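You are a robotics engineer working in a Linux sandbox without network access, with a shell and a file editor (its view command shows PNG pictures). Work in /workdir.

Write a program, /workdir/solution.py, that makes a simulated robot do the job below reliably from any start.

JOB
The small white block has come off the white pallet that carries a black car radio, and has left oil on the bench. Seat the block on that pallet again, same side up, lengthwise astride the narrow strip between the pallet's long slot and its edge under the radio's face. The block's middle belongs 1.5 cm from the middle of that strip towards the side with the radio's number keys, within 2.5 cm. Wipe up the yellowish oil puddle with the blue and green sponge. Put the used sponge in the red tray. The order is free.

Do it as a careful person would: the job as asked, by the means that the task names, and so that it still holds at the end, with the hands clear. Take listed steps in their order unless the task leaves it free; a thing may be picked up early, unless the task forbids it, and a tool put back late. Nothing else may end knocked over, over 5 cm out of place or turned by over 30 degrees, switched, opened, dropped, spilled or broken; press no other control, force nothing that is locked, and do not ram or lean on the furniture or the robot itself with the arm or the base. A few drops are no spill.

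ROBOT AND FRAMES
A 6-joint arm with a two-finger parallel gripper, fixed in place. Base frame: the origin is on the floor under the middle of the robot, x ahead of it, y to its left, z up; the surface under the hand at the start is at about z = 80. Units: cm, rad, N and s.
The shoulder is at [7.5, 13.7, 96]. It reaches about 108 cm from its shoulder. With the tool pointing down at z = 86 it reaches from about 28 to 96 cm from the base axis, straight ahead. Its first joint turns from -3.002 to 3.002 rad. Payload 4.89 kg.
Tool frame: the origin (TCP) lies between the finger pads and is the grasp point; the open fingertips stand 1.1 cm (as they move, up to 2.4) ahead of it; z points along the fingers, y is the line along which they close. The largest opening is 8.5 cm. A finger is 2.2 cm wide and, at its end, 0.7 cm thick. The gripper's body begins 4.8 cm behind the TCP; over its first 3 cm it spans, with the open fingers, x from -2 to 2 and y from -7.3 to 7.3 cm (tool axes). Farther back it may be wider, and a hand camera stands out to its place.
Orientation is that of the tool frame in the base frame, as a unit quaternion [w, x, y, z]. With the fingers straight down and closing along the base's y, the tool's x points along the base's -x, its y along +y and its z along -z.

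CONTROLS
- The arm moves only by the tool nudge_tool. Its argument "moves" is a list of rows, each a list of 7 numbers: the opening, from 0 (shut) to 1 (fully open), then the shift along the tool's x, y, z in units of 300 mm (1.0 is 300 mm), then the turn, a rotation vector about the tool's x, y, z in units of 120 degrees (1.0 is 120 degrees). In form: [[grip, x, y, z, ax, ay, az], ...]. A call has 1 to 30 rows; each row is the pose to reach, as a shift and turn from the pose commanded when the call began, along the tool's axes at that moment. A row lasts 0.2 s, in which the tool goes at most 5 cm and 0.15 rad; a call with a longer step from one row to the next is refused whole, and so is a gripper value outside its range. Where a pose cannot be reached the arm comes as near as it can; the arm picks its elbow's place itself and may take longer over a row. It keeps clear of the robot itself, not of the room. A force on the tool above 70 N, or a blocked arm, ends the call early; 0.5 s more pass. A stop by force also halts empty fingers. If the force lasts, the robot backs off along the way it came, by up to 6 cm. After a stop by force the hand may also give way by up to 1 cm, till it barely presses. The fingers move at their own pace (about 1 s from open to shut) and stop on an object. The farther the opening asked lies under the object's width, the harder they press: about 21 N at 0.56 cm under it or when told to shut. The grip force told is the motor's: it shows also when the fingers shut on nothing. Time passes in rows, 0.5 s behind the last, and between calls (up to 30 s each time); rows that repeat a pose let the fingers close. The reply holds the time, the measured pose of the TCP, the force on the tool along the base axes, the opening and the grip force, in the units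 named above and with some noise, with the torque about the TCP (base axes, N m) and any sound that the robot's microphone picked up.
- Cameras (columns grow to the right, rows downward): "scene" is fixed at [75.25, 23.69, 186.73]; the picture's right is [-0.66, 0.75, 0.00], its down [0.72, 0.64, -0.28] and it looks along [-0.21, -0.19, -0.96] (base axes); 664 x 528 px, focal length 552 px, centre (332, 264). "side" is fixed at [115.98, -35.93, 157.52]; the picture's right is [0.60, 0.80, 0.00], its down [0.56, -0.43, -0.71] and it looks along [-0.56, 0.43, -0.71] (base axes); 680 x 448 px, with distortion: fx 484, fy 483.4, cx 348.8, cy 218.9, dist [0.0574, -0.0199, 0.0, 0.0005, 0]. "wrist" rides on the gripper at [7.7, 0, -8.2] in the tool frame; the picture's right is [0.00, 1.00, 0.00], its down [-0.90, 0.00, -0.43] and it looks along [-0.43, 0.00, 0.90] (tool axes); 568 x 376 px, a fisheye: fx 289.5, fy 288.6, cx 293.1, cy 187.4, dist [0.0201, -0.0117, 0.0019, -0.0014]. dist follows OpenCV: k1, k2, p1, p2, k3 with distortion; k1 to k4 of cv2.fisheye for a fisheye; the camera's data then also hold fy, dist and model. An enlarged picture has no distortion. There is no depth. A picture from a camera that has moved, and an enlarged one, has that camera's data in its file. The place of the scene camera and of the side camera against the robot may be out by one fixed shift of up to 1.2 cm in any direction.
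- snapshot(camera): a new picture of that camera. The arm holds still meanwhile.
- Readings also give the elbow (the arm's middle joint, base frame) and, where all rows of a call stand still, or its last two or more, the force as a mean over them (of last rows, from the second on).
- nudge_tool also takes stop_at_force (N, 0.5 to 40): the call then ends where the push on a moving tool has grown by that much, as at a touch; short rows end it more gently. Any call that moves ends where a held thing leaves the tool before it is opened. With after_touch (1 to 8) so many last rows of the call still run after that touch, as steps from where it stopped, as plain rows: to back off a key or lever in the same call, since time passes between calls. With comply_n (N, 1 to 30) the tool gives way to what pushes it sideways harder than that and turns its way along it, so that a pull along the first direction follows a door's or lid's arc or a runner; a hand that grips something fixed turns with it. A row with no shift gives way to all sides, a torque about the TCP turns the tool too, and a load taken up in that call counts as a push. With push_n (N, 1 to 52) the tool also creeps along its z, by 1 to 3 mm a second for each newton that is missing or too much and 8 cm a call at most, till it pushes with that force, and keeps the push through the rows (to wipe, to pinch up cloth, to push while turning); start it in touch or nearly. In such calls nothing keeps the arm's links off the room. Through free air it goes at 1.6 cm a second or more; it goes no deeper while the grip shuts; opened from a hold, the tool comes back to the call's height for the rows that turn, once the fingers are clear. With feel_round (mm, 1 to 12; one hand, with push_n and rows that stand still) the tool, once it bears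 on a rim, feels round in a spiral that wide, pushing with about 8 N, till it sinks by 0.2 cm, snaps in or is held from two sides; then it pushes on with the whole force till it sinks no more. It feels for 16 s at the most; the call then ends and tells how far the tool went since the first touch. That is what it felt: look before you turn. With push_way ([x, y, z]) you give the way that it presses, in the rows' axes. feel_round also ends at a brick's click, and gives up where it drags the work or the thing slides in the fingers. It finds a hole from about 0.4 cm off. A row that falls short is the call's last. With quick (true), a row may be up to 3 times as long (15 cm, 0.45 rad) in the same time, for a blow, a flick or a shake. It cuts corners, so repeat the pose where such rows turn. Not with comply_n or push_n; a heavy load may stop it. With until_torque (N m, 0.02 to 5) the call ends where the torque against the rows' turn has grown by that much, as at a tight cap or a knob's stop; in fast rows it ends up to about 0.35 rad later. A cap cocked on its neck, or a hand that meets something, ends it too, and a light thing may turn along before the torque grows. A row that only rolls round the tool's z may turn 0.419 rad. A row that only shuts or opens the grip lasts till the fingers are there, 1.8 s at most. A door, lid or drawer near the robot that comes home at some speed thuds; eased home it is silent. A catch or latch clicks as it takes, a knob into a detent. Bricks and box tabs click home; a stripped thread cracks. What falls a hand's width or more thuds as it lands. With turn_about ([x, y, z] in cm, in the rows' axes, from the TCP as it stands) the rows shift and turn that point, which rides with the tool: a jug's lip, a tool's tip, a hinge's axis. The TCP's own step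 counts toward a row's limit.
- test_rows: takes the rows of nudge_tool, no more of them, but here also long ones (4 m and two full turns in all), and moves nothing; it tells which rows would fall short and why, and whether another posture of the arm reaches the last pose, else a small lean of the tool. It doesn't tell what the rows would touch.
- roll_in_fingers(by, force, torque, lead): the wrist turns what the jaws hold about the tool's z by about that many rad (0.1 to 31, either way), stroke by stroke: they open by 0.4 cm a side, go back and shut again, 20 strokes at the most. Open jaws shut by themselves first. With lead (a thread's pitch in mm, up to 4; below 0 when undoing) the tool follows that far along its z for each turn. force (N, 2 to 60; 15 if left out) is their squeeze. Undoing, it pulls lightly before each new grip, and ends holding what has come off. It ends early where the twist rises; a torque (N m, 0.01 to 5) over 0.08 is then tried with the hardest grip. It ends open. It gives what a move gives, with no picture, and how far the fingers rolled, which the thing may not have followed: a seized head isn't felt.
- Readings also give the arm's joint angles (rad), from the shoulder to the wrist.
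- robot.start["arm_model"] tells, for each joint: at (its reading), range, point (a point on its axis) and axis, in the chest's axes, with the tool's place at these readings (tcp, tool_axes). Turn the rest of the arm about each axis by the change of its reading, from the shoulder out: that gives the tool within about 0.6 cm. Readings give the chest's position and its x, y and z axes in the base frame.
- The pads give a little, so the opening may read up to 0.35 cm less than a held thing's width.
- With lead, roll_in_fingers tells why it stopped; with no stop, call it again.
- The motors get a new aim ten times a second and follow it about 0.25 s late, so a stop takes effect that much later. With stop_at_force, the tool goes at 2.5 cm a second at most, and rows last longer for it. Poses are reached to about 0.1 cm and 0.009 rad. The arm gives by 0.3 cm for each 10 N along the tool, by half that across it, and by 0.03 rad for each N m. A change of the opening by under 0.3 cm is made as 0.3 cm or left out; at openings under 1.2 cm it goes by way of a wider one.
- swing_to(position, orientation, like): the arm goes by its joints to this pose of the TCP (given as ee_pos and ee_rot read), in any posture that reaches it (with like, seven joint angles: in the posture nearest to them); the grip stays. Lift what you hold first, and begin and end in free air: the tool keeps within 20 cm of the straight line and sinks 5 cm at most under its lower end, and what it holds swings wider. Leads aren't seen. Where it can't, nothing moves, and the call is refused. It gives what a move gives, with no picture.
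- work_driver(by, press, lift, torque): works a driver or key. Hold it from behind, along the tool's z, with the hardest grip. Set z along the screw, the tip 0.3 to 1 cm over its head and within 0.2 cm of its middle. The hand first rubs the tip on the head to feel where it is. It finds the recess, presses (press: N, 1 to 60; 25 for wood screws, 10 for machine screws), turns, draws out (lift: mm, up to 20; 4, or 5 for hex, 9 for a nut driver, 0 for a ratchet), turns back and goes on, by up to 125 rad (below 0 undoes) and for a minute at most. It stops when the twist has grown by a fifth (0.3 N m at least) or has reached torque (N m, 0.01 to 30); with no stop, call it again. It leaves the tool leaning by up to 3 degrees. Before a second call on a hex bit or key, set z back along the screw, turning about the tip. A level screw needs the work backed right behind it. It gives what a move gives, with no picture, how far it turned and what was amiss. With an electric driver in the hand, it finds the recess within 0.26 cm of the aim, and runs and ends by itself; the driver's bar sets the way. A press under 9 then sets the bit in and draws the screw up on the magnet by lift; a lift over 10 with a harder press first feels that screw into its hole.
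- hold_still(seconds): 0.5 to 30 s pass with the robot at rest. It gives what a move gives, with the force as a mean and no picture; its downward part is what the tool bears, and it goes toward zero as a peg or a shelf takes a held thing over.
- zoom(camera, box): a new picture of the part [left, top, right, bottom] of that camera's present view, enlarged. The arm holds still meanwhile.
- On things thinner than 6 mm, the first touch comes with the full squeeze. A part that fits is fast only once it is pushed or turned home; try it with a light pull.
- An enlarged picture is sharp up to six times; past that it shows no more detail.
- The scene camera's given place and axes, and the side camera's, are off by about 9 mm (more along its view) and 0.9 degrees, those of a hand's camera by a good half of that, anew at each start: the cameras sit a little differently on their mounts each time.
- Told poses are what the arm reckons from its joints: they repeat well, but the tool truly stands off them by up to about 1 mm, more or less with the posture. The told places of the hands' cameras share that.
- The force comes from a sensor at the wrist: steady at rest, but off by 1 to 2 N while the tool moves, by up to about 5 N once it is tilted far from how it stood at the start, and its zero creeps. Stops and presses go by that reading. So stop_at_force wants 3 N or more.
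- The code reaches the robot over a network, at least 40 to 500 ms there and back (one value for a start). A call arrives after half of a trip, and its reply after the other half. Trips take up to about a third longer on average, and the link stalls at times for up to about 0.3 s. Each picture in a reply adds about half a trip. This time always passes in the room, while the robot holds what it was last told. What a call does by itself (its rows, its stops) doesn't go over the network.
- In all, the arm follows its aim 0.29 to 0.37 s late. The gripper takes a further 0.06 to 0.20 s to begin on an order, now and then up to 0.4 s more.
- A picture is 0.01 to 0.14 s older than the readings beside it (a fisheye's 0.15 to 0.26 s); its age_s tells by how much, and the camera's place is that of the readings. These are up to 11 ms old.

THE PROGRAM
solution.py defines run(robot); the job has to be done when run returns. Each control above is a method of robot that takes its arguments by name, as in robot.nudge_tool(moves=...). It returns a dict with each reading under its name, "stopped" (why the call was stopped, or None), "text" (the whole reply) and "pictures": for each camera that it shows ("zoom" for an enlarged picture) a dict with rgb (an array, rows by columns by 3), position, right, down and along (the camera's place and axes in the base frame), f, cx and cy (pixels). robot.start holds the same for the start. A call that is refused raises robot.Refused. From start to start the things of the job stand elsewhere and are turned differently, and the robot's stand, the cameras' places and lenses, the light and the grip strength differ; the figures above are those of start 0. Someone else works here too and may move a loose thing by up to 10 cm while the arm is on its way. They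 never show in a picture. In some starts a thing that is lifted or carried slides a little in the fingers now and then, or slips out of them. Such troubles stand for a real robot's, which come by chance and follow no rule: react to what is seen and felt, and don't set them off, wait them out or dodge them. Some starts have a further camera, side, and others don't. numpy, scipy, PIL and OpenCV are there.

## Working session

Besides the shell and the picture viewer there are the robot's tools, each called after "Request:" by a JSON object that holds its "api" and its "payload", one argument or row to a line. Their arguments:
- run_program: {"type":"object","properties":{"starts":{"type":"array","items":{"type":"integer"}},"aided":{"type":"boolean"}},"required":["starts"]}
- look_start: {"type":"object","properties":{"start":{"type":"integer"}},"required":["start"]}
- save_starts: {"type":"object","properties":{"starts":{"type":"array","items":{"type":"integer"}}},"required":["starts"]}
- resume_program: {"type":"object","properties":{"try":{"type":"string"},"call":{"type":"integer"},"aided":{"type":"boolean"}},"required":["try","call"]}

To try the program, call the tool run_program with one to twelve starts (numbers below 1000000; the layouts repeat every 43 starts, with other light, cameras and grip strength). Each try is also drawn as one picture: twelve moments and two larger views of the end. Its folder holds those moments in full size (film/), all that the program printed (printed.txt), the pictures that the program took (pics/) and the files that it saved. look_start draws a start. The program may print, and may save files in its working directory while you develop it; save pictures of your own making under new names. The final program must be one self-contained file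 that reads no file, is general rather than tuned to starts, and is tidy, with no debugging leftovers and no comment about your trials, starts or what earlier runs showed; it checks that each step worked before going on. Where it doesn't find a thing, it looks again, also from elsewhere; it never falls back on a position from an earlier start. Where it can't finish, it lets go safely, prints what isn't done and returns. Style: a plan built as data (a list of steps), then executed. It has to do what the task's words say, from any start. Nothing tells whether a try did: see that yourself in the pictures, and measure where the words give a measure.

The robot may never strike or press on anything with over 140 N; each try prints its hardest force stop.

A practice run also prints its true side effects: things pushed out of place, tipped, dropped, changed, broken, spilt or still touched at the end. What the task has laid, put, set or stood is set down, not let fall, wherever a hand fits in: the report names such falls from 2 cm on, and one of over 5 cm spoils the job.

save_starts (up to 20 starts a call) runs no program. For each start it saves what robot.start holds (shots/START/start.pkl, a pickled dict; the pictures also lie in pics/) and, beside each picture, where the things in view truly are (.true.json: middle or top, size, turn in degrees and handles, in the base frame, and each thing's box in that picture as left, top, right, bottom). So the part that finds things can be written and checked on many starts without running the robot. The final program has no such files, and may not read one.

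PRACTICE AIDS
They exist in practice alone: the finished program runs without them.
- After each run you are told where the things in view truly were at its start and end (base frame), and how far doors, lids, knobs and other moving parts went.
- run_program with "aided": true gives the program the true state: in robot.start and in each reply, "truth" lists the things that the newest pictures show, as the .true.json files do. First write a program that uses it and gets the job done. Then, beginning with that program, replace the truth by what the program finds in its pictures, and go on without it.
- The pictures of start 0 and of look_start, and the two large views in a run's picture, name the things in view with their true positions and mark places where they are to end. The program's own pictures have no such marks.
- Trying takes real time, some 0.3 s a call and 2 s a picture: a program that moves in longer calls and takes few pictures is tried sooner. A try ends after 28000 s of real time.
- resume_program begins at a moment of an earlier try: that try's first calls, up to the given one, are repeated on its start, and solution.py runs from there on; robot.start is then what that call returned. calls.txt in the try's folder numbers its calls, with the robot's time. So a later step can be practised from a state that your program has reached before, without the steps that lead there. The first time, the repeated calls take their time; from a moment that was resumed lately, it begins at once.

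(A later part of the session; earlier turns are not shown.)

View /workdir/tmp/a.png

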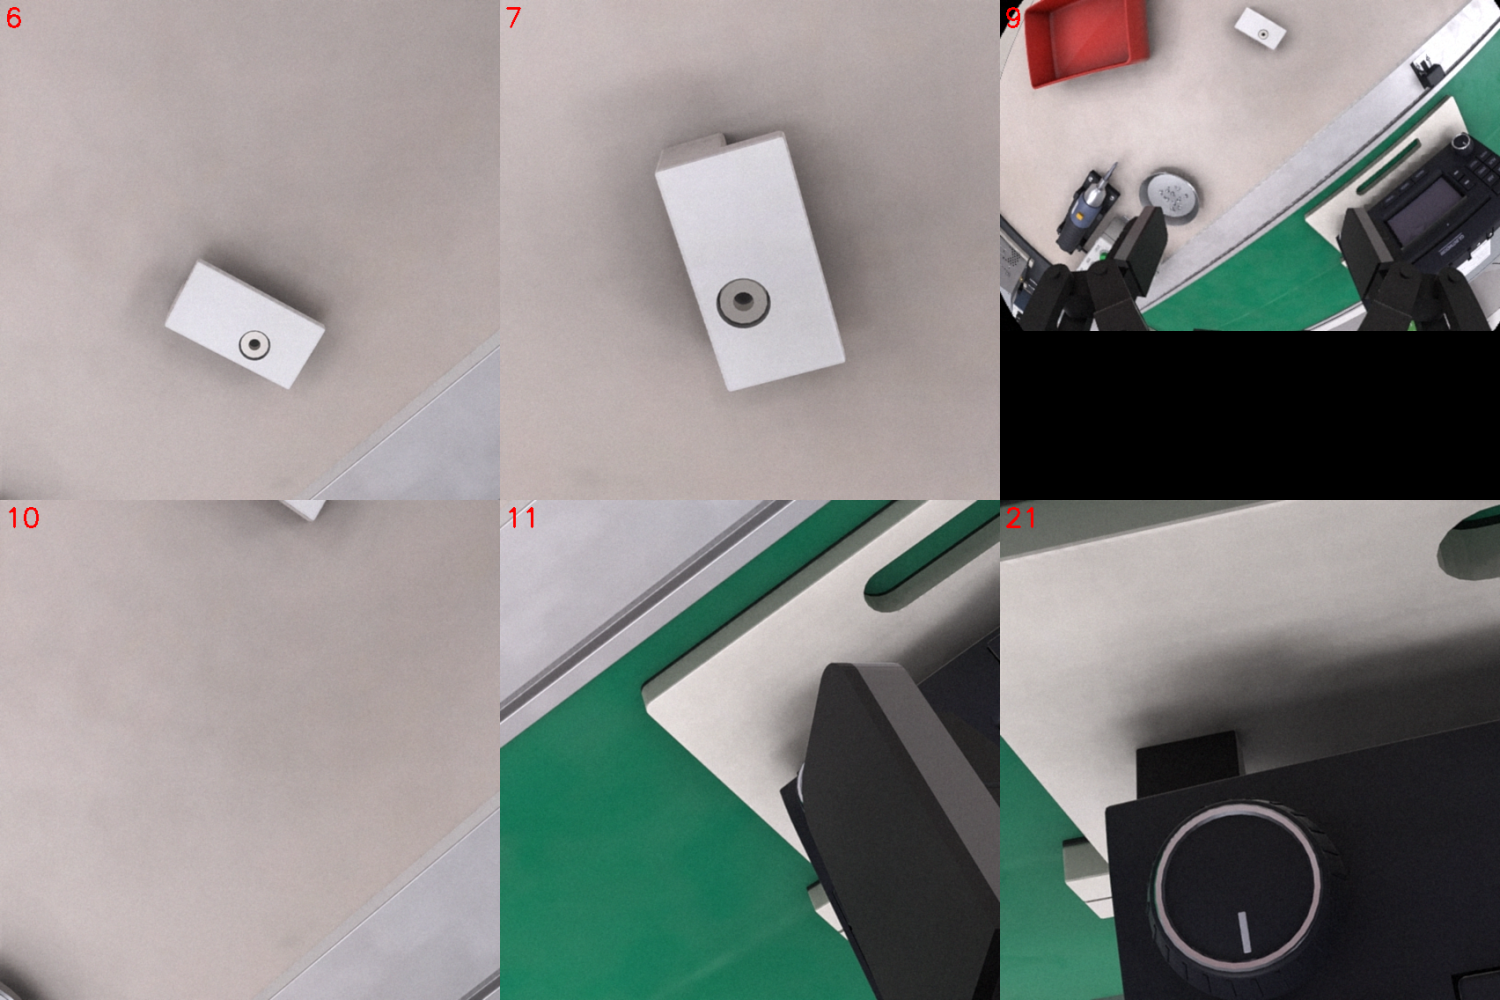

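```bash
cd /workdir && ls && wc -l dev/p*.py && cat dev/p1_head.py
```

```text
build.py
dev
pics
runs
shots
show.py
solution.py
start0
tab.py
tmp
tools_m.py
  380 dev/p1_head.py
  188 dev/p2_edges.py
  203 dev/p3_arm.py
  687 dev/p4_job.py
   37 dev/p9_debug.py
 1495 total
"""Seat the white block on the radio's pallet, wipe up the oil, put the sponge in the red tray.

Lengths are in cm, angles in rad. A pose is a 4 x 4 matrix in the robot's base frame.
The fixed cameras only say where to look; what is touched is measured with the wrist camera.
"""
import math
from collections import namedtuple
from contextlib import suppress
from itertools import product

import cv2
import numpy as np
from scipy.ndimage import map_coordinates
from scipy.optimize import least_squares
from scipy.spatial.transform import Rotation

BENCH = 80.0
UP = np.array([0.0, 0.0, 1.0])
FINGERS_DOWN = np.diag([-1.0, 1.0, -1.0, 1.0])
FULL_OPENING = 8.5

# Block frame: origin under the block's middle, x towards its lip, y along it, z up.
BLOCK_LENGTH = 5.0
BLOCK_PROFILE = ((-1.3, 0.0), (0.05, 0.0), (0.05, 1.3), (1.3, 1.3), (1.3, 1.8), (-1.3, 1.8))
BLOCK_SCREW = (-0.4, -0.61, 0.55)
BLOCK_GRIP = np.array([-0.95, 0.0, 1.0])

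# Seat frame: the frame of the seated block, whose leg stands against the pallet's edge and
# whose lip lies across the strip. x points to the radio, the number keys are towards -y.
PALLET_EDGE, PALLET_TOP = 0.05, 1.2
SLOT_NEAR, SLOT_FAR, SLOT_LENGTH, SLOT_MIDDLE = 1.1, 2.95, 11.8, 1.5
RAIL_NEAR, RAIL_FAR, RAIL_TOP = -8.4, -1.6, 0.4
RADIO_FACE, RADIO_HALF_WIDTH, RADIO_TOP = 3.8, 16.0, 17.0

SPONGE_SIZES = ((9.0, 6.0, 3.2), (9.0, 3.2, 6.0))
TRAY_SIZE = (16.0, 11.0, 5.5)
TRAY_WALL = 0.3


class Setback(Exception):
    """An action did not have the result it should have; its step starts over."""


# ---------------------------------------------------------------- geometry

def heading(yaw):
    return np.array([math.cos(yaw), math.sin(yaw), 0.0])


def wrap(angle):
    return (angle + math.pi) % math.tau - math.pi


def frame(position=(0.0, 0.0, 0.0), turn=(0.0, 0.0, 0.0)):
    """The pose with this position and this rotation vector."""
    pose = np.eye(4)
    pose[:3, :3] = cv2.Rodrigues(np.array(turn, float))[0]
    pose[:3, 3] = position
    return pose


def level(position, yaw):
    return frame(position, (0.0, 0.0, yaw))


def shifted(pose, shift):
    return frame(shift) @ pose


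def place(pose, points):
    return np.asarray(points, float) @ pose[:3, :3].T + pose[:3, 3]


def yaw_of(pose):
    """The heading of a block, a tray or the tool, told by its y axis."""
    return math.atan2(-pose[0, 1], pose[1, 1])


def roll_of(pose):
    """How far a block is rolled about its length; above zero, the lip is down."""
    return math.atan2(-pose[2, 0], pose[2, 2])


def turn_between(first, second):
    return Rotation.from_matrix(first[:3, :3].T @ second[:3, :3]).as_rotvec()


def tool_pose(position, yaw, lean=0.0, side=0.0):
    """Fingers down and leaning towards yaw (and to its left by side), the camera behind them."""
    return level(position, yaw) @ frame(turn=(side, -lean, 0)) @ FINGERS_DOWN


def tool_pose_towards(position, yaw, lean, bearing):
    """A tool pose whose fingers lean towards a bearing, whatever its yaw."""
    return tool_pose(position, yaw, lean * math.cos(bearing - yaw), lean * math.sin(bearing - yaw))


def tool_angles(pose):
    """The yaw, lean and side of a tool pose."""
    axis = np.cross(pose[:3, 2], -UP)
    righting = axis * math.acos(np.clip(-pose[2, 2], -1, 1)) / (np.linalg.norm(axis) + 1e-12)
    yaw = yaw_of(frame(turn=righting) @ pose)
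    return yaw, righting @ heading(yaw + math.pi / 2), -righting @ heading(yaw)


def drawn_back(pose, distance):
    return pose @ frame((0.0, 0.0, -distance))


def rounded_rectangle(length, width, radii, per_corner=3):
    """Outline, anticlockwise; radii holds the corner radius at the +x and at the -x end."""
    points = []
    for corner, (sx, sy) in enumerate(((1, 1), (-1, 1), (-1, -1), (1, -1))):
        radius = radii[sx < 0]
        for angle in (corner + np.linspace(0, 1, per_corner)) * math.pi / 2:
            points.append((sx * (length / 2 - radius) + radius * math.cos(angle),
                           sy * (width / 2 - radius) + radius * math.sin(angle)))
    return np.array(points)


def box_points(size, per_corner=3):
    """Lower and upper outline of a box with rounded corners that stands on the origin."""
    outline = rounded_rectangle(size[0], size[1], (0.8, 0.8), per_corner)
    return np.array([(x, y, z) for z in (0.0, size[2]) for x, y in outline])


class Grid:
    """A level raster of points: columns run along x, rows along y."""

    def __init__(self, centre, half, cell):
        self.cell = cell
        self.corner = np.array([centre[0] - half, centre[1] - half, centre[2]])
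        steps = np.arange(0.0, 2 * half + cell / 2, cell)
        x, y = np.meshgrid(steps, steps)
        self.points = self.corner + np.dstack([x, y, np.zeros_like(x)])
        self.shape = x.shape

    def point(self, column, row):
        return self.corner + (column * self.cell, row * self.cell, 0.0)

    def pixels(self, points):
        return (np.asarray(points)[..., :2] - self.corner[:2]) / self.cell

    def disc(self, diameter):
        size = 2 * round(diameter / self.cell / 2) + 1
        return cv2.getStructuringElement(cv2.MORPH_ELLIPSE, (size, size))

    def morph(self, mask, operation, diameter):
        return cv2.morphologyEx(mask.astype(np.uint8), operation, self.disc(diameter)) > 0

    def blobs(self, mask, least, most):
        """The connected parts of a mask whose area lies within these limits (cm2)."""
        count, labels, stats, _ = cv2.connectedComponentsWithStats(mask.astype(np.uint8))
        return [labels == i for i in range(1, count)
                if least <= stats[i, cv2.CC_STAT_AREA] * self.cell ** 2 <= most]

    def ring(self, blob, inner, outer):
        return (self.morph(blob, cv2.MORPH_DILATE, 2 * outer)
                & ~self.morph(blob, cv2.MORPH_DILATE, 2 * inner))


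# ---------------------------------------------------------------- pictures

class View:
    """A picture with its camera.

    mount corrects the told pose of the camera. hidden lists the parts that the hand covers, as
    (left, right, top) in focal lengths from the picture's centre, each reaching to its lower edge.
    """

    def __init__(self, picture, mount=None, hidden=()):
        self.rgb = np.asarray(picture["rgb"], np.float32)
        self.told = np.eye(4)
        self.told[:3] = np.column_stack([picture[k] for k in ("right", "down", "along", "position")])
        self.pose = self.told if mount is None else self.told @ mount
        self.focal = np.array([picture["f"], picture.get("fy", picture["f"])])
        self.centre = np.array([picture["cx"], picture["cy"]])
        self.fisheye = picture.get("model") == "fisheye"
        self.dist = picture.get("dist")
        self.hidden = hidden

    @property
    def eye(self):
        return self.pose[:3, 3]

    def project(self, points, pose=None):
        """Pixels of these points; far outside the picture for those out of the lens's field."""
        pose = self.pose if pose is None else pose
        local = (np.asarray(points, float) - pose[:3, 3]) @ pose[:3, :3]
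        radius = np.hypot(local[..., :1], local[..., 1:2]) + 1e-9
        angle = np.arctan2(radius, local[..., 2:])
        if self.fisheye:
            bent = angle * np.polyval([*self.dist[::-1], 1.0], angle ** 2)
        else:
            bent = np.tan(angle)
            if self.dist is not None:
                bent = bent * np.polyval([self.dist[4], self.dist[1], self.dist[0], 1.0], bent ** 2)
        pixels = self.centre + self.focal * local[..., :2] / radius * bent
        return np.where(angle < 1.0, pixels, -1e4)

    def ground(self, pixel, height):
        """Where the ray of a pixel of an undistorted picture reaches this height."""
        ray = self.pose[:3, :3] @ [*((pixel - self.centre) / self.focal), 1.0]
        return self.eye + ray * (height - self.eye[2]) / ray[2]

    def shows(self, pixels):
        shown = ((pixels >= 1) & (pixels <= np.array(self.rgb.shape[1::-1]) - 2)).all(axis=-1)
        u, v = np.moveaxis((pixels - self.centre) / self.focal, -1, 0)
        for left, right, top in self.hidden:
            shown &= (u < left) | (u > right) | (v < top)
        return shown


class Overhead:
    """A view redrawn from above on a grid, white-balanced and sorted by colour."""

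    def __init__(self, view, grid):
        self.view, self.grid = view, grid
        rgb = cv2.GaussianBlur(view.rgb, (0, 0), 0.7)
        top = rgb.max(axis=2)
        grey = (top - rgb.min(axis=2) < 0.3 * top) & (top >= 0.55 * np.percentile(top, 90))
        white = np.median(rgb[grey], axis=0) if grey.any() else np.full(3, 200, np.float32)
        pixels = view.project(grid.points).astype(np.float32)
        self.seen = view.shows(pixels)
        self.image = cv2.remap(rgb / white, pixels, None, cv2.INTER_LINEAR) * self.seen[..., None]
        r, g, b = self.image.transpose(2, 0, 1)
        self.light = self.image.mean(axis=2)
        greenish = (g - r > 0.16 * g) & (g > 0.15) & (b < 1.04 * g)
        self.green = greenish & (b - r < 0.52 * (g - r))
        self.belt = greenish & ~self.green
        self.blue = (b > 1.15 * g) & (b > 1.4 * r) & (b > 0.2) & (g < 0.62)
        self.red = (r > 1.4 * g) & (r > 1.4 * b) & (r > 0.25) & (b > 0.6 * g)
        self.sponge = self.green | self.blue
        self.pale = (self.light > 0.6) & (np.ptp(self.image, axis=2) < 0.2 * self.light)
        self.dark = self.seen & (self.light < 0.4) & ~(self.sponge | self.belt | self.red)

    def share(self, mask, region):
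        """How much of the visible part of a region lies in a mask."""
        return (mask & region).sum() / max((self.seen & region).sum(), 1)

    def oil(self):
        """Where the bench is tinted olive: less blue than the pale surface around it."""
        weight = self.pale.astype(np.float32)
        window = (round(20 / self.grid.cell),) * 2
        around = cv2.blur(self.image * weight[..., None], window) + 1e-4
        around /= cv2.blur(weight, window)[..., None] + 1e-4
        r, g, b = (self.image / around + 1e-4).transpose(2, 0, 1)
        tint = 1 - b / g
        strong = self.grid.morph(self.seen & ((tint > 0.5) | self.green), cv2.MORPH_DILATE, 1.5)
        return self.seen & ~strong & (tint > 0.075) & (abs(r / g - 0.97) < 0.1) & (g > 0.55)


# ---------------------------------------------------------------- spotting things by colour

Spot = namedtuple("Spot", "score position detail")


def spot_trays(top):
    grid = top.grid
    red = grid.morph(top.red, cv2.MORPH_CLOSE, 1.5)
    return [Spot(min(blob.sum() * grid.cell ** 2 / 180, 1.0), grid.points[blob].mean(axis=0), None)
            for blob in grid.blobs(grid.morph(red, cv2.MORPH_OPEN, 1.0), 50, 600)]


def spot_sponges(top):
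    grid, spots = top.grid, []
    for blob in grid.blobs(grid.morph(grid.morph(top.sponge, cv2.MORPH_CLOSE, 0.8),
                                      cv2.MORPH_OPEN, 2.0), 18, 150):
        area = blob.sum() * grid.cell ** 2
        free = top.share(top.pale | top.red, grid.ring(blob, 1.0, 2.5))
        green = min(0.3 + top.share(top.green, blob), 1.0)
        if free > 0.35:
            spots.append(Spot(min(area / 55, 1.0) * free * green, grid.points[blob].mean(axis=0), None))
    return spots


def spot_puddles(top):
    """Olive patches on clear bench; the detail is the patch's outline."""
    grid, spots = top.grid, []
    oil = top.oil()
    for blob in grid.blobs(grid.morph(grid.morph(oil, cv2.MORPH_CLOSE, 1.5), cv2.MORPH_OPEN, 0.7), 2, 120):
        points = grid.points[blob]
        hull = cv2.convexHull(points[:, :2].astype(np.float32))
        filled = cv2.fillConvexPoly(np.zeros(grid.shape, np.uint8),
                                    np.round(grid.pixels(hull)).astype(np.int32), 1) > 0
        ring = grid.ring(filled, 0.7, 2.0)
        clear = top.share(top.pale & ~oil, ring)
        if clear > 0.7 and ring.any() and top.seen[ring].mean() > 0.6:
            tint = 1 - top.image[blob][:, 2].mean() / top.image[blob][:, 1].mean()
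            score = clear * min(cv2.contourArea(hull) / 15, 1.0) * min(tint / 0.2, 1.0)
            spots.append(Spot(score, grid.points[filled].mean(axis=0), hull[:, 0].astype(float)))
    return spots


def spot_seats(top):
    """Long slots in a white pallet with the black radio beside them; the detail is the seat."""
    grid, spots = top.grid, []
    for blob in grid.blobs(top.belt, 3, 30):
        points = grid.points[blob]
        centre = points.mean(axis=0)
        along, across = np.linalg.svd(points - centre, full_matrices=False)[2][:2]
        length, width = np.ptp(points @ along), np.ptp(points @ across)
        white = top.share(top.light > 0.55, grid.ring(blob, 0.4, 0.9))
        if not (8 < length < 14 and width < 2.8 and white > 0.5):
            continue
        lengthwise, crosswise = (grid.points - centre) @ along, (grid.points - centre) @ across
        black = [top.share(top.dark, (abs(lengthwise) < 8) & (abs(side * crosswise - 6) < 3.5))
                 for side in (1, -1)]
        if abs(black[0] - black[1]) > 0.2:
            inward = across * np.sign(black[0] - black[1])
            seat = level((*centre[:2], BENCH), math.atan2(inward[1], inward[0]))
            seat = seat @ frame((-(SLOT_NEAR + SLOT_FAR) / 2, -SLOT_MIDDLE, 0))
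            spots.append(Spot(abs(black[0] - black[1]) * white, seat[:3, 3], seat))
    return spots


def spot_blocks(top, most=4):
    """Patches of the block's size that are whiter than an even, pale surround."""
    grid = top.grid
    white = top.image.min(axis=2)
    x, y = (Grid((0, 0, 0), 5, grid.cell).points[..., k] for k in (0, 1))
    best = np.full(grid.shape, -1.0, np.float32)
    for yaw in np.arange(0, math.pi, math.pi / 12):
        along = x * math.cos(yaw) + y * math.sin(yaw)
        across = y * math.cos(yaw) - x * math.sin(yaw)
        ends, sides = (abs(across) < 1.2), (abs(along) < 2.4)
        parts = [(abs(along) < 2.2) & (abs(across) < 1.0),
                 ends & (abs(along - 3.6) < 0.6), ends & (abs(along + 3.6) < 0.6),
                 sides & (abs(across - 2.4) < 0.6), sides & (abs(across + 2.4) < 0.6)]
        middle, *around = [cv2.filter2D(white, -1, (p / p.sum()).astype(np.float32)) for p in parts]
        best = np.maximum(best, np.where(middle > 0.85, middle - np.max(around, axis=0), -1))
    distance = np.hypot(x, y)
    ring = ((distance > 3.7) & (distance < 5)).astype(np.float32)
    mean, square = (cv2.filter2D(white ** k, -1, ring / ring.sum()) for k in (1, 2))
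    score = best / (1 + np.maximum(square - mean ** 2, 0) / 0.08 ** 2)
    rows, columns = np.nonzero((score == cv2.dilate(score, grid.disc(5))) & (score > 0.02))
    spots = [Spot(float(score[r, c]), grid.point(c, r), None) for r, c in zip(rows, columns)]
    return sorted(spots, key=lambda spot: -spot.score)[:most]


Fit = namedtuple("Fit", "pose size match seen")


def fit_box(top, colour, covers, size, near):
    """The upright box whose outline best matches the patch of a colour next to a point.

    covers marks what may be in front of the box. match is the overlap of patch and outline,
    seen the part of the outline in which the colour shows.
    """
    grid, eye = top.grid, top.view.eye
    blobs = grid.blobs(grid.morph(colour, cv2.MORPH_OPEN, 0.6), 6, 900)
    if not blobs:
        return None
    gaps = [np.linalg.norm(grid.points[blob][:, :2] - near[:2], axis=1).min() for blob in blobs]
    patch = np.any([blob for blob, gap in zip(blobs, gaps) if gap < min(gaps) + size[1] / 2], axis=0)
    weight = np.where(patch, 1.0, np.where(covers | ~top.seen, 0.0, -1.0)).astype(np.float32)
    position = np.array([*grid.points[patch].mean(axis=0)[:2], BENCH])
    corners = box_points(size)
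    yaws = np.arange(0, math.pi, 0.1)
    for _ in range(3):
        trials = []
        for yaw in yaws:
            points = place(level(position, yaw), corners)
            points = eye + (points - eye) * (eye[2] - grid.corner[2]) / (eye[2] - points[:, 2:])
            outline = cv2.convexHull(np.round(grid.pixels(points) * 16).astype(np.int32))
            origin = outline.min(axis=(0, 1)) // 16
            shape = cv2.fillConvexPoly(np.zeros((outline.max(axis=(0, 1)) // 16 - origin + 2)[::-1], np.uint8),
                                       outline - origin * 16, 255, cv2.LINE_AA, 4) > 160
            total = cv2.filter2D(weight, -1, shape.astype(np.float32), anchor=(0, 0),
                                 borderType=cv2.BORDER_CONSTANT)
            row, column = np.unravel_index(total.argmax(), total.shape)
            trials.append((total[row, column], yaw, (column - origin[0], row - origin[1]), shape, row, column))
        _, yaw, shift, shape, row, column = max(trials, key=lambda trial: trial[0])
        position = position + np.array([*shift, 0]) * grid.cell
        yaws = yaw + np.arange(-0.16, 0.17, 0.02)
    covered = weight[row:row + shape.shape[0], column:column + shape.shape[1]]
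    covered = covered[shape[:covered.shape[0], :covered.shape[1]]]
    hits = (covered > 0).sum()
    return Fit(level(position, yaw), size, hits / (patch.sum() + (covered < 0).sum()), hits / shape.sum())
```

```bash
cd /workdir && cat dev/p2_edges.py dev/p3_arm.py
```

```text
# ---------------------------------------------------------------- measuring things by their edges

class Shape:
    """Points along a thing's edges. Where lit is set, the brighter side is left of each edge."""

    def __init__(self, lines, solids=(), lit=False, lowest=-1.0, spacing=0.3):
        points, tangents, lengths = [], [], []
        for line in lines:
            for start, end in zip(np.array(line[:-1], float), np.array(line[1:], float)):
                length = np.linalg.norm(end - start)
                count = math.ceil(length / spacing - 1e-6)
                points += [start + (end - start) * (k + 0.5) / count for k in range(count)]
                tangents += [(end - start) / max(length, 1e-9)] * count
                lengths += [length / max(count, 1)] * count
        kept = np.array(points)[:, 2] > lowest
        self.points, self.tangents, self.lengths = (np.array(part)[kept] for part in (points, tangents, lengths))
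        self.solids, self.lit = np.array(solids), lit
        self.middle = (np.min(points, axis=0) + np.max(points, axis=0)) / 2

    def drawn(self, pose, view):
        """The edge points that a view can see: indices, pixels and normals in the picture."""
        eye = place(np.linalg.inv(pose), view.eye)
        clear = np.ones(len(self.points), bool)
        for low, high in self.solids:
            limits = (np.array([low + 0.03, high - 0.03])[:, None] - self.points) / (eye - self.points + 1e-9)
            clear &= np.maximum(limits.min(axis=0).max(axis=1), 0) > limits.max(axis=0).min(axis=1)
        index = np.nonzero(clear)[0]
        pixels = view.project(place(pose, self.points[index]))
        along = view.project(place(pose, self.points[index] + 0.01 * self.tangents[index])) - pixels
        along /= np.linalg.norm(along, axis=1, keepdims=True) + 1e-9
        return index, pixels, np.column_stack([along[:, 1], -along[:, 0]])


def block_shape(lowest):
    half = BLOCK_LENGTH / 2
    ends = [[(x, y, z) for x, z in BLOCK_PROFILE + BLOCK_PROFILE[:1]] for y in (-half, half)]
    sides = [[(x, -half, z), (x, half, z)] for x, z in BLOCK_PROFILE]
    (back, foot), (inner, _), _, (tip, under), (_, top), _ = BLOCK_PROFILE
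    x, y, radius = BLOCK_SCREW
    screw = [(x, y, top) + radius * heading(a) for a in np.linspace(0, math.tau, 17)]
    solids = [((back, -half, foot), (inner, half, top)), ((back, -half, under), (tip, half, top))]
    return Shape(ends + sides + [screw], solids, lowest=lowest)


def pallet_shape():
    width = SLOT_FAR - SLOT_NEAR
    outline = rounded_rectangle(SLOT_LENGTH, width, (0.4, width / 2), 6)
    slot = [(SLOT_NEAR + width / 2 + b, SLOT_MIDDLE + a, PALLET_TOP) for a, b in outline]
    edge = [(PALLET_EDGE, SLOT_MIDDLE + 7, PALLET_TOP), (PALLET_EDGE, SLOT_MIDDLE - 7, PALLET_TOP)]
    return Shape([slot + slot[:1], edge], lit=True)


BLOCK, BLOCK_BEHIND_RAIL, PALLET = block_shape(-1.0), block_shape(RAIL_TOP + 0.1), pallet_shape()
BLOCK_CORNERS = np.array([(x, y, z) for x, z in BLOCK_PROFILE for y in (-BLOCK_LENGTH / 2, 0, BLOCK_LENGTH / 2)])
RESTING_ROLLS = (0.0, math.pi / 4, -math.pi / 2, math.pi)


def resting_block(position, yaw, roll):
    """The block with its middle over a point of a surface, lying on it with this roll."""
    pose = frame(turn=(0, 0, yaw)) @ frame(turn=(0, roll, 0))
    middle = place(pose, BLOCK.middle)
    return shifted(pose, np.asarray(position) - (*middle[:2], place(pose, BLOCK_CORNERS)[:, 2].min()))


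class CloseUp(View):
    """An enlarged picture of a point, with the steps in its brightness."""

    STEP = 0.012
    DIRECTIONS = 16

    def __init__(self, picture, mount, target):
        super().__init__(picture, mount)
        self.scale = self.focal[0] / ((target - self.eye) @ self.pose[:3, 2])
        light = np.log(self.rgb.mean(axis=2) + 15)
        fine = max(self.scale / 30, 1.3)
        sharp, soft = (np.array(np.gradient(cv2.GaussianBlur(light, (0, 0), blur))[::-1]) * fine
                       for blur in (fine, 3.5 * fine))
        self.slopes = (sharp - soft) * (np.linalg.norm(sharp, axis=0) > np.linalg.norm(soft, axis=0))

    def steps(self, pixels, normals, lit):
        """How clearly (0 to 1) and how steeply the brightness steps along these normals."""
        slope = np.stack([map_coordinates(s, (pixels[..., 1], pixels[..., 0]), order=1) for s in self.slopes], -1)
        rise = (slope * normals).sum(axis=-1)
        rise = rise if lit else abs(rise)
        return np.clip(rise / self.STEP, 0, 1) * (rise > 0.88 * np.linalg.norm(slope, axis=-1)), rise

    def scan(self, shape, poses, radius):
        """Slides each pose over the picture; gives (score, pose) at its best place, best first."""
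        cell = max(round(self.scale / 9), 1)
        reach = round(radius * self.scale / cell)
        strength = np.linalg.norm(self.slopes, axis=0)
        maps = []
        for angle in np.arange(self.DIRECTIONS) * math.tau / self.DIRECTIONS:
            rise = self.slopes[0] * math.cos(angle) + self.slopes[1] * math.sin(angle)
            rise = rise if shape.lit else abs(rise)
            edge = (np.clip(rise / self.STEP / 1.5, 0, 1) * (rise > 0.92 * strength)).astype(np.float32)
            edge = cv2.dilate(cv2.blur(edge, (3, 3)), np.ones((cell + 2, cell + 2)))[::cell, ::cell]
            maps.append(np.pad(edge - 0.5, 2 * reach + 1))
        results = []
        for pose in poses:
            index, pixels, normals = shape.drawn(pose, self)
            corners = np.round(pixels / cell).astype(int) + reach + 1
            bins = np.round(np.arctan2(normals[:, 1], normals[:, 0]) / math.tau * self.DIRECTIONS).astype(int)
            total = np.zeros((2 * reach + 1,) * 2, np.float32)
            for (u, v), k, length in zip(corners, bins % self.DIRECTIONS, shape.lengths[index]):
                window = maps[k][max(v, 0):v + len(total), max(u, 0):u + len(total)]
                if window.shape == total.shape:
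                    total += length * window
            shift = (np.array(np.unravel_index(total.argmax(), total.shape)[::-1]) - reach) * cell
            middle = place(pose, shape.middle)
            moved = self.ground(self.project(middle) + shift, middle[2])
            results.append((total.max(), shifted(pose, moved - middle)))
        return sorted(results, key=lambda result: -result[0])

    def match(self, shape, pose, reach):
        """Pairs edge points of the shape with the picture's edges that lie within reach."""
        index, pixels, normals = shape.drawn(pose, self)
        offsets = np.linspace(-1, 1, 41) * reach * self.scale
        clarity, rise = self.steps(pixels[:, None] + offsets[:, None] * normals[:, None], normals[:, None], shape.lit)
        peak = np.zeros(rise.shape, bool)
        peak[:, 1:-1] = (rise[:, 1:-1] >= rise[:, :-2]) & (rise[:, 1:-1] > rise[:, 2:])
        merit = peak * clarity * np.sqrt(np.clip(rise, 0, 6 * self.STEP)) * np.exp(-np.linspace(-1, 1, 41) ** 2)
        best = merit.argmax(axis=1)
        weight = (clarity * peak)[np.arange(len(best)), best] * shape.lengths[index]
        return Match(self, shape.points[index], pixels + offsets[best, None] * normals, normals, weight,
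                     (shape.lengths[index] * self.shows(pixels)).sum())


Match = namedtuple("Match", "view points pixels normals weights length")
Measure = namedtuple("Measure", "pose score share")

# How far a pose may give while it is fitted: shifts along and turns about its own axes.
LEVEL = (5.0, 5.0, 0.1, 0.003, 0.003, 1.0)
FREE = (3.0, 3.0, 3.0, 0.2, 0.3, 0.5)
HELD = (1.0, 1.0, 1.0, 0.003, 0.3, 0.003)
FIXED = (0.02, 0.02, 0.02, 0.005, 0.005, 0.005)
MOUNT_GIVE = (0.5, 0.5, 0.5, 0.01, 0.01, 0.01)


def nudged(pose, middle, change):
    """A pose shifted along its own axes and turned about a point of its own."""
    return pose @ frame(middle + change[:3], change[3:6]) @ frame(-middle)


def misfits(match, pose, camera=None):
    """Distances of matched points from their edges, weighted, in units of the usual error."""
    pixels = match.view.project(place(pose, match.points), camera)
    miss = ((pixels - match.pixels) * match.normals).sum(axis=1) / match.view.scale / 0.03
    return miss / np.sqrt(1 + abs(miss) / 2) * np.sqrt(match.weights)


def measure(shape, guess, views, give):
    """Draws a pose onto the edges in the views and tells how much of them it explains."""
    change = np.zeros(6)
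    for reach in (0.35, 0.25, 0.15, 0.1):
        matches = [view.match(shape, nudged(guess, shape.middle, change), reach) for view in views]

        def residuals(x):
            pose = nudged(guess, shape.middle, x)
            return np.concatenate([misfits(m, pose) for m in matches] + [x / give])

        change = least_squares(residuals, change, x_scale=(1, 1, 1, 0.3, 0.3, 0.3), max_nfev=8).x
    pose = nudged(guess, shape.middle, change)
    matches = [view.match(shape, pose, 0.08) for view in views]
    found = sum(np.maximum(m.weights - 0.1 * misfits(m, pose) ** 2, 0).sum() for m in matches)
    length = sum(m.length for m in matches)
    return Measure(pose, (found - 0.5 * length) / len(views), found / max(length, 10 * len(views)))


def recognise(shape, poses, view, radius, give, keep=8):
    """The best fits, in a view, of a shape that stands within radius of one of these poses."""
    scanned = view.scan(shape, poses, radius)
    scanned = view.scan(shape, [pose for _, pose in scanned[:5 * keep]], 0.6)
    fits = [measure(shape, pose, [view], give) for _, pose in scanned[:keep]]
    return sorted(fits, key=lambda fit: -fit.score)


def solve_mount(shape, matches, guess):
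    """The correction of the wrist camera's mount under which all views show one level pose."""
    def residuals(x):
        pose, mount = nudged(guess, shape.middle, x), frame(x[6:9], x[9:])
        return np.concatenate([misfits(m, pose, m.view.told @ mount) for m in matches] + [x / (LEVEL + MOUNT_GIVE)])

    result = least_squares(residuals, np.zeros(12), x_scale=(1, 1, 1, 0.1, 0.1, 0.1) * 2)
    error = math.sqrt(2 * result.cost / sum(m.weights.sum() for m in matches))
    return frame(result.x[6:9], result.x[9:]), nudged(guess, shape.middle, result.x), error


# ---------------------------------------------------------------- the arm and the room round it

def fingertip(opening):
    """How far the fingertips stand ahead of the TCP."""
    return float(np.interp(opening, (0.0, 3.0, 5.0, 6.4, FULL_OPENING), (2.4, 2.35, 2.07, 1.75, 1.1)))


def box_filling(low, high, spacing):
    axes = [np.linspace(a, b, math.ceil((b - a) / spacing) + 1) for a, b in zip(low, high)]
    return np.array(list(product(*axes)))


def fingertip_points(opening):
    tip, half = fingertip(opening), opening / 2
    points = box_filling((-1.1, half, tip), (1.1, half + 1.0, tip), 0.25)
    return np.vstack([points, points * (1, -1, 1)])


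def hand_points(opening):
    """Points of the fingers, their links, the gripper's body, its camera and the wrist."""
    tip, half = fingertip(opening), opening / 2
    parts = (((-1.1, half, tip - 4), (1.1, half + 1.35, tip), 1.2),
             ((-1.9, 0, -9), (1.9, min(half + 3.2, 7.3), tip - 4), 2.5),
             ((-5.5, 0, -12.2), (9.7, 1.8, -8.3), 2.5),
             ((-3.8, 0, -18), (3.8, 3.8, -9), 4.0),
             ((-6, 0, -30), (6, 6, -18), 6.0))
    points = np.vstack([box_filling(*part) for part in parts])
    return np.vstack([points, points * (1, -1, 1)])


class Arm:
    """Moves the tool and knows what it can reach."""

    ROWS = 20
    LAST_JOINT_LIMIT = 2.95

    def __init__(self, robot):
        self.robot = robot
        self.opening = FULL_OPENING
        self.read(robot.start)
        model = robot.start["arm_model"]
        point, axis = np.array(model["point"]), np.array(model["axis"])
        wrist = point[6] + axis[6] * ((point[5] - point[6]) @ axis[6])
        upper_arm, forearm, self.wrist_length = np.linalg.norm(
            np.cross(np.diff([point[1], point[3], point[4], wrist], axis=0), axis[1]), axis=1)
        self.shoulder = point[0] + robot.start["chest position"]
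        self.offset = (wrist - point[0]) @ axis[1]
        self.hand_length = np.linalg.norm(model["tcp"] - wrist)
        self.span = upper_arm + forearm - 1.0

    def read(self, reply):
        w, x, y, z = reply["ee_rot"]
        self.pose = frame(reply["ee_pos"], Rotation.from_quat((x, y, z, w)).as_rotvec())
        self.width, self.grip_force = reply["gripper_width"], reply["grasp_force"]
        return reply["stopped"]

    @property
    def holds(self):
        return self.grip_force > 2.5

    def bearing(self, point):
        return math.atan2(point[1] - self.shoulder[1], point[0] - self.shoulder[0])

    def radius(self, point):
        return math.hypot(point[0] - self.shoulder[0], point[1] - self.shoulder[1])

    def strain(self, poses):
        """How far upper arm and forearm stretch for these poses, and the last joint's angles."""
        poses = np.array(poses)
        y, z = poses[:, :3, 1], poses[:, :3, 2]
        wrist = poses[:, :3, 3] - self.hand_length * z - self.shoulder
        radius = np.maximum(np.hypot(wrist[:, 0], wrist[:, 1]), self.offset)
        angle = np.arctan2(wrist[:, 1], wrist[:, 0]) + np.arccos(self.offset / radius)
        across = np.column_stack([np.cos(angle), np.sin(angle), 0 * angle])
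        outward = np.cross(z, across)
        outward /= np.linalg.norm(outward, axis=1, keepdims=True)
        stretch = np.linalg.norm(wrist - self.offset * across - self.wrist_length * outward, axis=1)
        return stretch, np.arctan2((y * outward).sum(axis=1), (y * np.cross(outward, z)).sum(axis=1))

    def reaches(self, poses):
        stretch, last_joint = self.strain(poses)
        return bool(((stretch > 18) & (stretch < self.span) & (abs(last_joint) < self.LAST_JOINT_LIMIT)).all())

    def posture(self, pose):
        """A pose in terms that can be blended without passing the last joint's stop."""
        yaw, lean, side = tool_angles(pose)
        bearing, last_joint = self.bearing(pose[:3, 3]), self.strain([pose])[1][0]
        twist = wrap(yaw - bearing + last_joint) - last_joint
        return np.array([bearing, self.radius(pose[:3, 3]), pose[2, 3], twist, lean, side])

    def blend(self, start, goal, shares):
        first, last = self.posture(start), self.posture(goal)
        return [tool_pose((*(self.shoulder + radius * heading(bearing))[:2], z), bearing + twist, lean, side)
                for bearing, radius, z, twist, lean, side in first + np.outer(shares, last - first)]

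    def between(self, way, pace, turn):
        """Poses along a way, at most pace and turn apart; the way's first pose is left out."""
        poses = []
        for start, goal in zip(way, way[1:]):
            probe = [start] + self.blend(start, goal, (0.25, 0.5, 0.75, 1.0))
            count = 4 * max(max(np.linalg.norm(b[:3, 3] - a[:3, 3]) / pace,
                                np.linalg.norm(turn_between(a, b)) / turn) for a, b in zip(probe, probe[1:]))
            count = math.ceil(count - 0.02)
            poses += self.blend(start, goal, np.arange(1, count + 1) / count) if count > 0 else []
        return poses or [way[-1]]

    def row(self, pose):
        shift = place(np.linalg.inv(self.pose), pose[:3, 3]) / 30
        turn = turn_between(self.pose, pose) / math.radians(120)
        return [float(value) for value in (self.opening / FULL_OPENING, *shift, *turn)]

    def move(self, *goals, pace=4.0, turn=0.125, **options):
        """Goes through these poses; tells whether a touch ended the move."""
        poses = self.between([self.pose, *goals], pace, turn)
        held = self.holds
        for first in range(0, len(poses), self.ROWS):
            rows = [self.row(pose) for pose in poses[first:first + self.ROWS]]
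            stopped = self.read(self.robot.nudge_tool(moves=rows, **options))
            log("move", len(rows), describe(self.pose), self.width, self.grip_force, options, stopped)
            if (held and not self.holds) or (stopped and "left the tool" in stopped):
                raise Setback("the thing slipped out of the fingers")
            if stopped and "as much as was asked" in stopped:
                return True
            if stopped:
                raise Setback(stopped)
        if np.linalg.norm(self.pose[:3, 3] - goals[-1][:3, 3]) > 2.5:
            raise Setback("the arm fell short of its aim")
        return False

    def feel(self, goal, pace=0.3):
        """Goes gently towards a pose until something is touched."""
        return self.move(goal, pace=pace, turn=0.05, stop_at_force=4.0)

    def jaws(self, opening):
        self.opening = opening
        self.read(self.robot.nudge_tool(moves=[self.row(self.pose)]))
        self.settle()
        log("jaws", opening, self.width, self.grip_force)

    def settle(self):
        self.read(self.robot.hold_still(seconds=0.5))


class Surroundings:
    """The rail, the pallet and the radio, and whatever the wrist camera saw on the bench."""

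    HEIGHTS = {"tray": 5.7, "sponge": 3.4, "oil": 2.5, "clutter": 4.0}

    def __init__(self):
        self.seat = None
        self.grid = Grid((20, 0, BENCH + 1), 105, 0.5)
        self.slant = np.full(self.grid.shape, 1.3)
        self.masks = {kind: np.zeros(self.grid.shape, bool) for kind in self.HEIGHTS}
        self.gaps = {kind: np.full(self.grid.shape, 50.0) for kind in self.HEIGHTS}

    def from_seat(self, points):
        return place(np.linalg.inv(self.seat), points)

    def add(self, view):
        """Takes in a view. A slanting one only clears places that were seen from above."""
        grid, top = self.grid, Overhead(view, self.grid)
        sight = view.eye - grid.points
        slant = np.hypot(sight[..., 0], sight[..., 1]) / sight[..., 2]
        trusted = top.seen & (slant < np.maximum(self.slant, 0.8))
        self.slant[trusted] = slant[trusted]
        odd = top.seen & ((top.light < 0.4) | (np.ptp(top.image, axis=2) > 0.6 * top.light))
        known = grid.morph(top.sponge | top.red | top.belt, cv2.MORPH_DILATE, 2.0)
        found = {"tray": top.red, "sponge": top.sponge, "oil": top.oil(), "clutter": odd & ~known}
        for kind, mask in found.items():
            mask = grid.morph(mask, cv2.MORPH_OPEN, 1.0) & (self.from_seat(grid.points)[..., 0] < RAIL_FAR - 1)
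            mask = self.masks[kind] = np.where(trusted, mask, self.masks[kind] & (mask | ~top.seen))
            outside, inside = (cv2.distanceTransform(m.astype(np.uint8), cv2.DIST_L2, 5) for m in (~mask, mask))
            self.gaps[kind] = (np.minimum(outside, 100) - inside) * grid.cell

    def gap(self, kind, points):
        """The level distance of points from things of a kind; below zero within them."""
        column, row = np.clip(np.round(self.grid.pixels(points)).astype(int), 0, self.grid.shape[0] - 1).T
        return self.gaps[kind][row, column]

    def ground(self, points):
        """The height of bench, rail, belt or pallet under these points."""
        x = self.from_seat(points)[..., 0]
        return BENCH + np.select([x > PALLET_EDGE - 0.1, (x > RAIL_NEAR - 0.3) & (x < RAIL_FAR + 0.1)],
                                 [PALLET_TOP, RAIL_TOP])

    def risk(self, points, ignore=()):
        """Zero where the points are clear of everything, infinite where they meet the radio."""
        if self.seat is None:
            return 0.0
        x, y, z = self.from_seat(points).T
        radio = np.max([RADIO_FACE - x, abs(y) - RADIO_HALF_WIDTH, z - RADIO_TOP], axis=0).min()
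        gaps = [np.maximum(self.gap(kind, points), z - height).min()
                for kind, height in self.HEIGHTS.items() if kind not in ignore]
        return math.inf if radio < 1.0 else max(2.2 - radio, 0) + sum(max(1.0 - gap, 0) for gap in gaps)

    def free_spots(self, near, arm):
        """Clear places on the bench within easy reach, the best first."""
        spots = place(self.seat, list(product(range(-30, -13, 2), range(-14, 17, 2), [0])))
        room = np.min([self.gap(kind, spots) for kind in self.HEIGHTS], axis=0)
        cost = (np.maximum(8 - room, 0) + 0.04 * np.linalg.norm(spots - near, axis=1)
                + [0.1 * max(arm.radius(spot) - 74, 0) for spot in spots])
        return spots[np.argsort(cost)]
```

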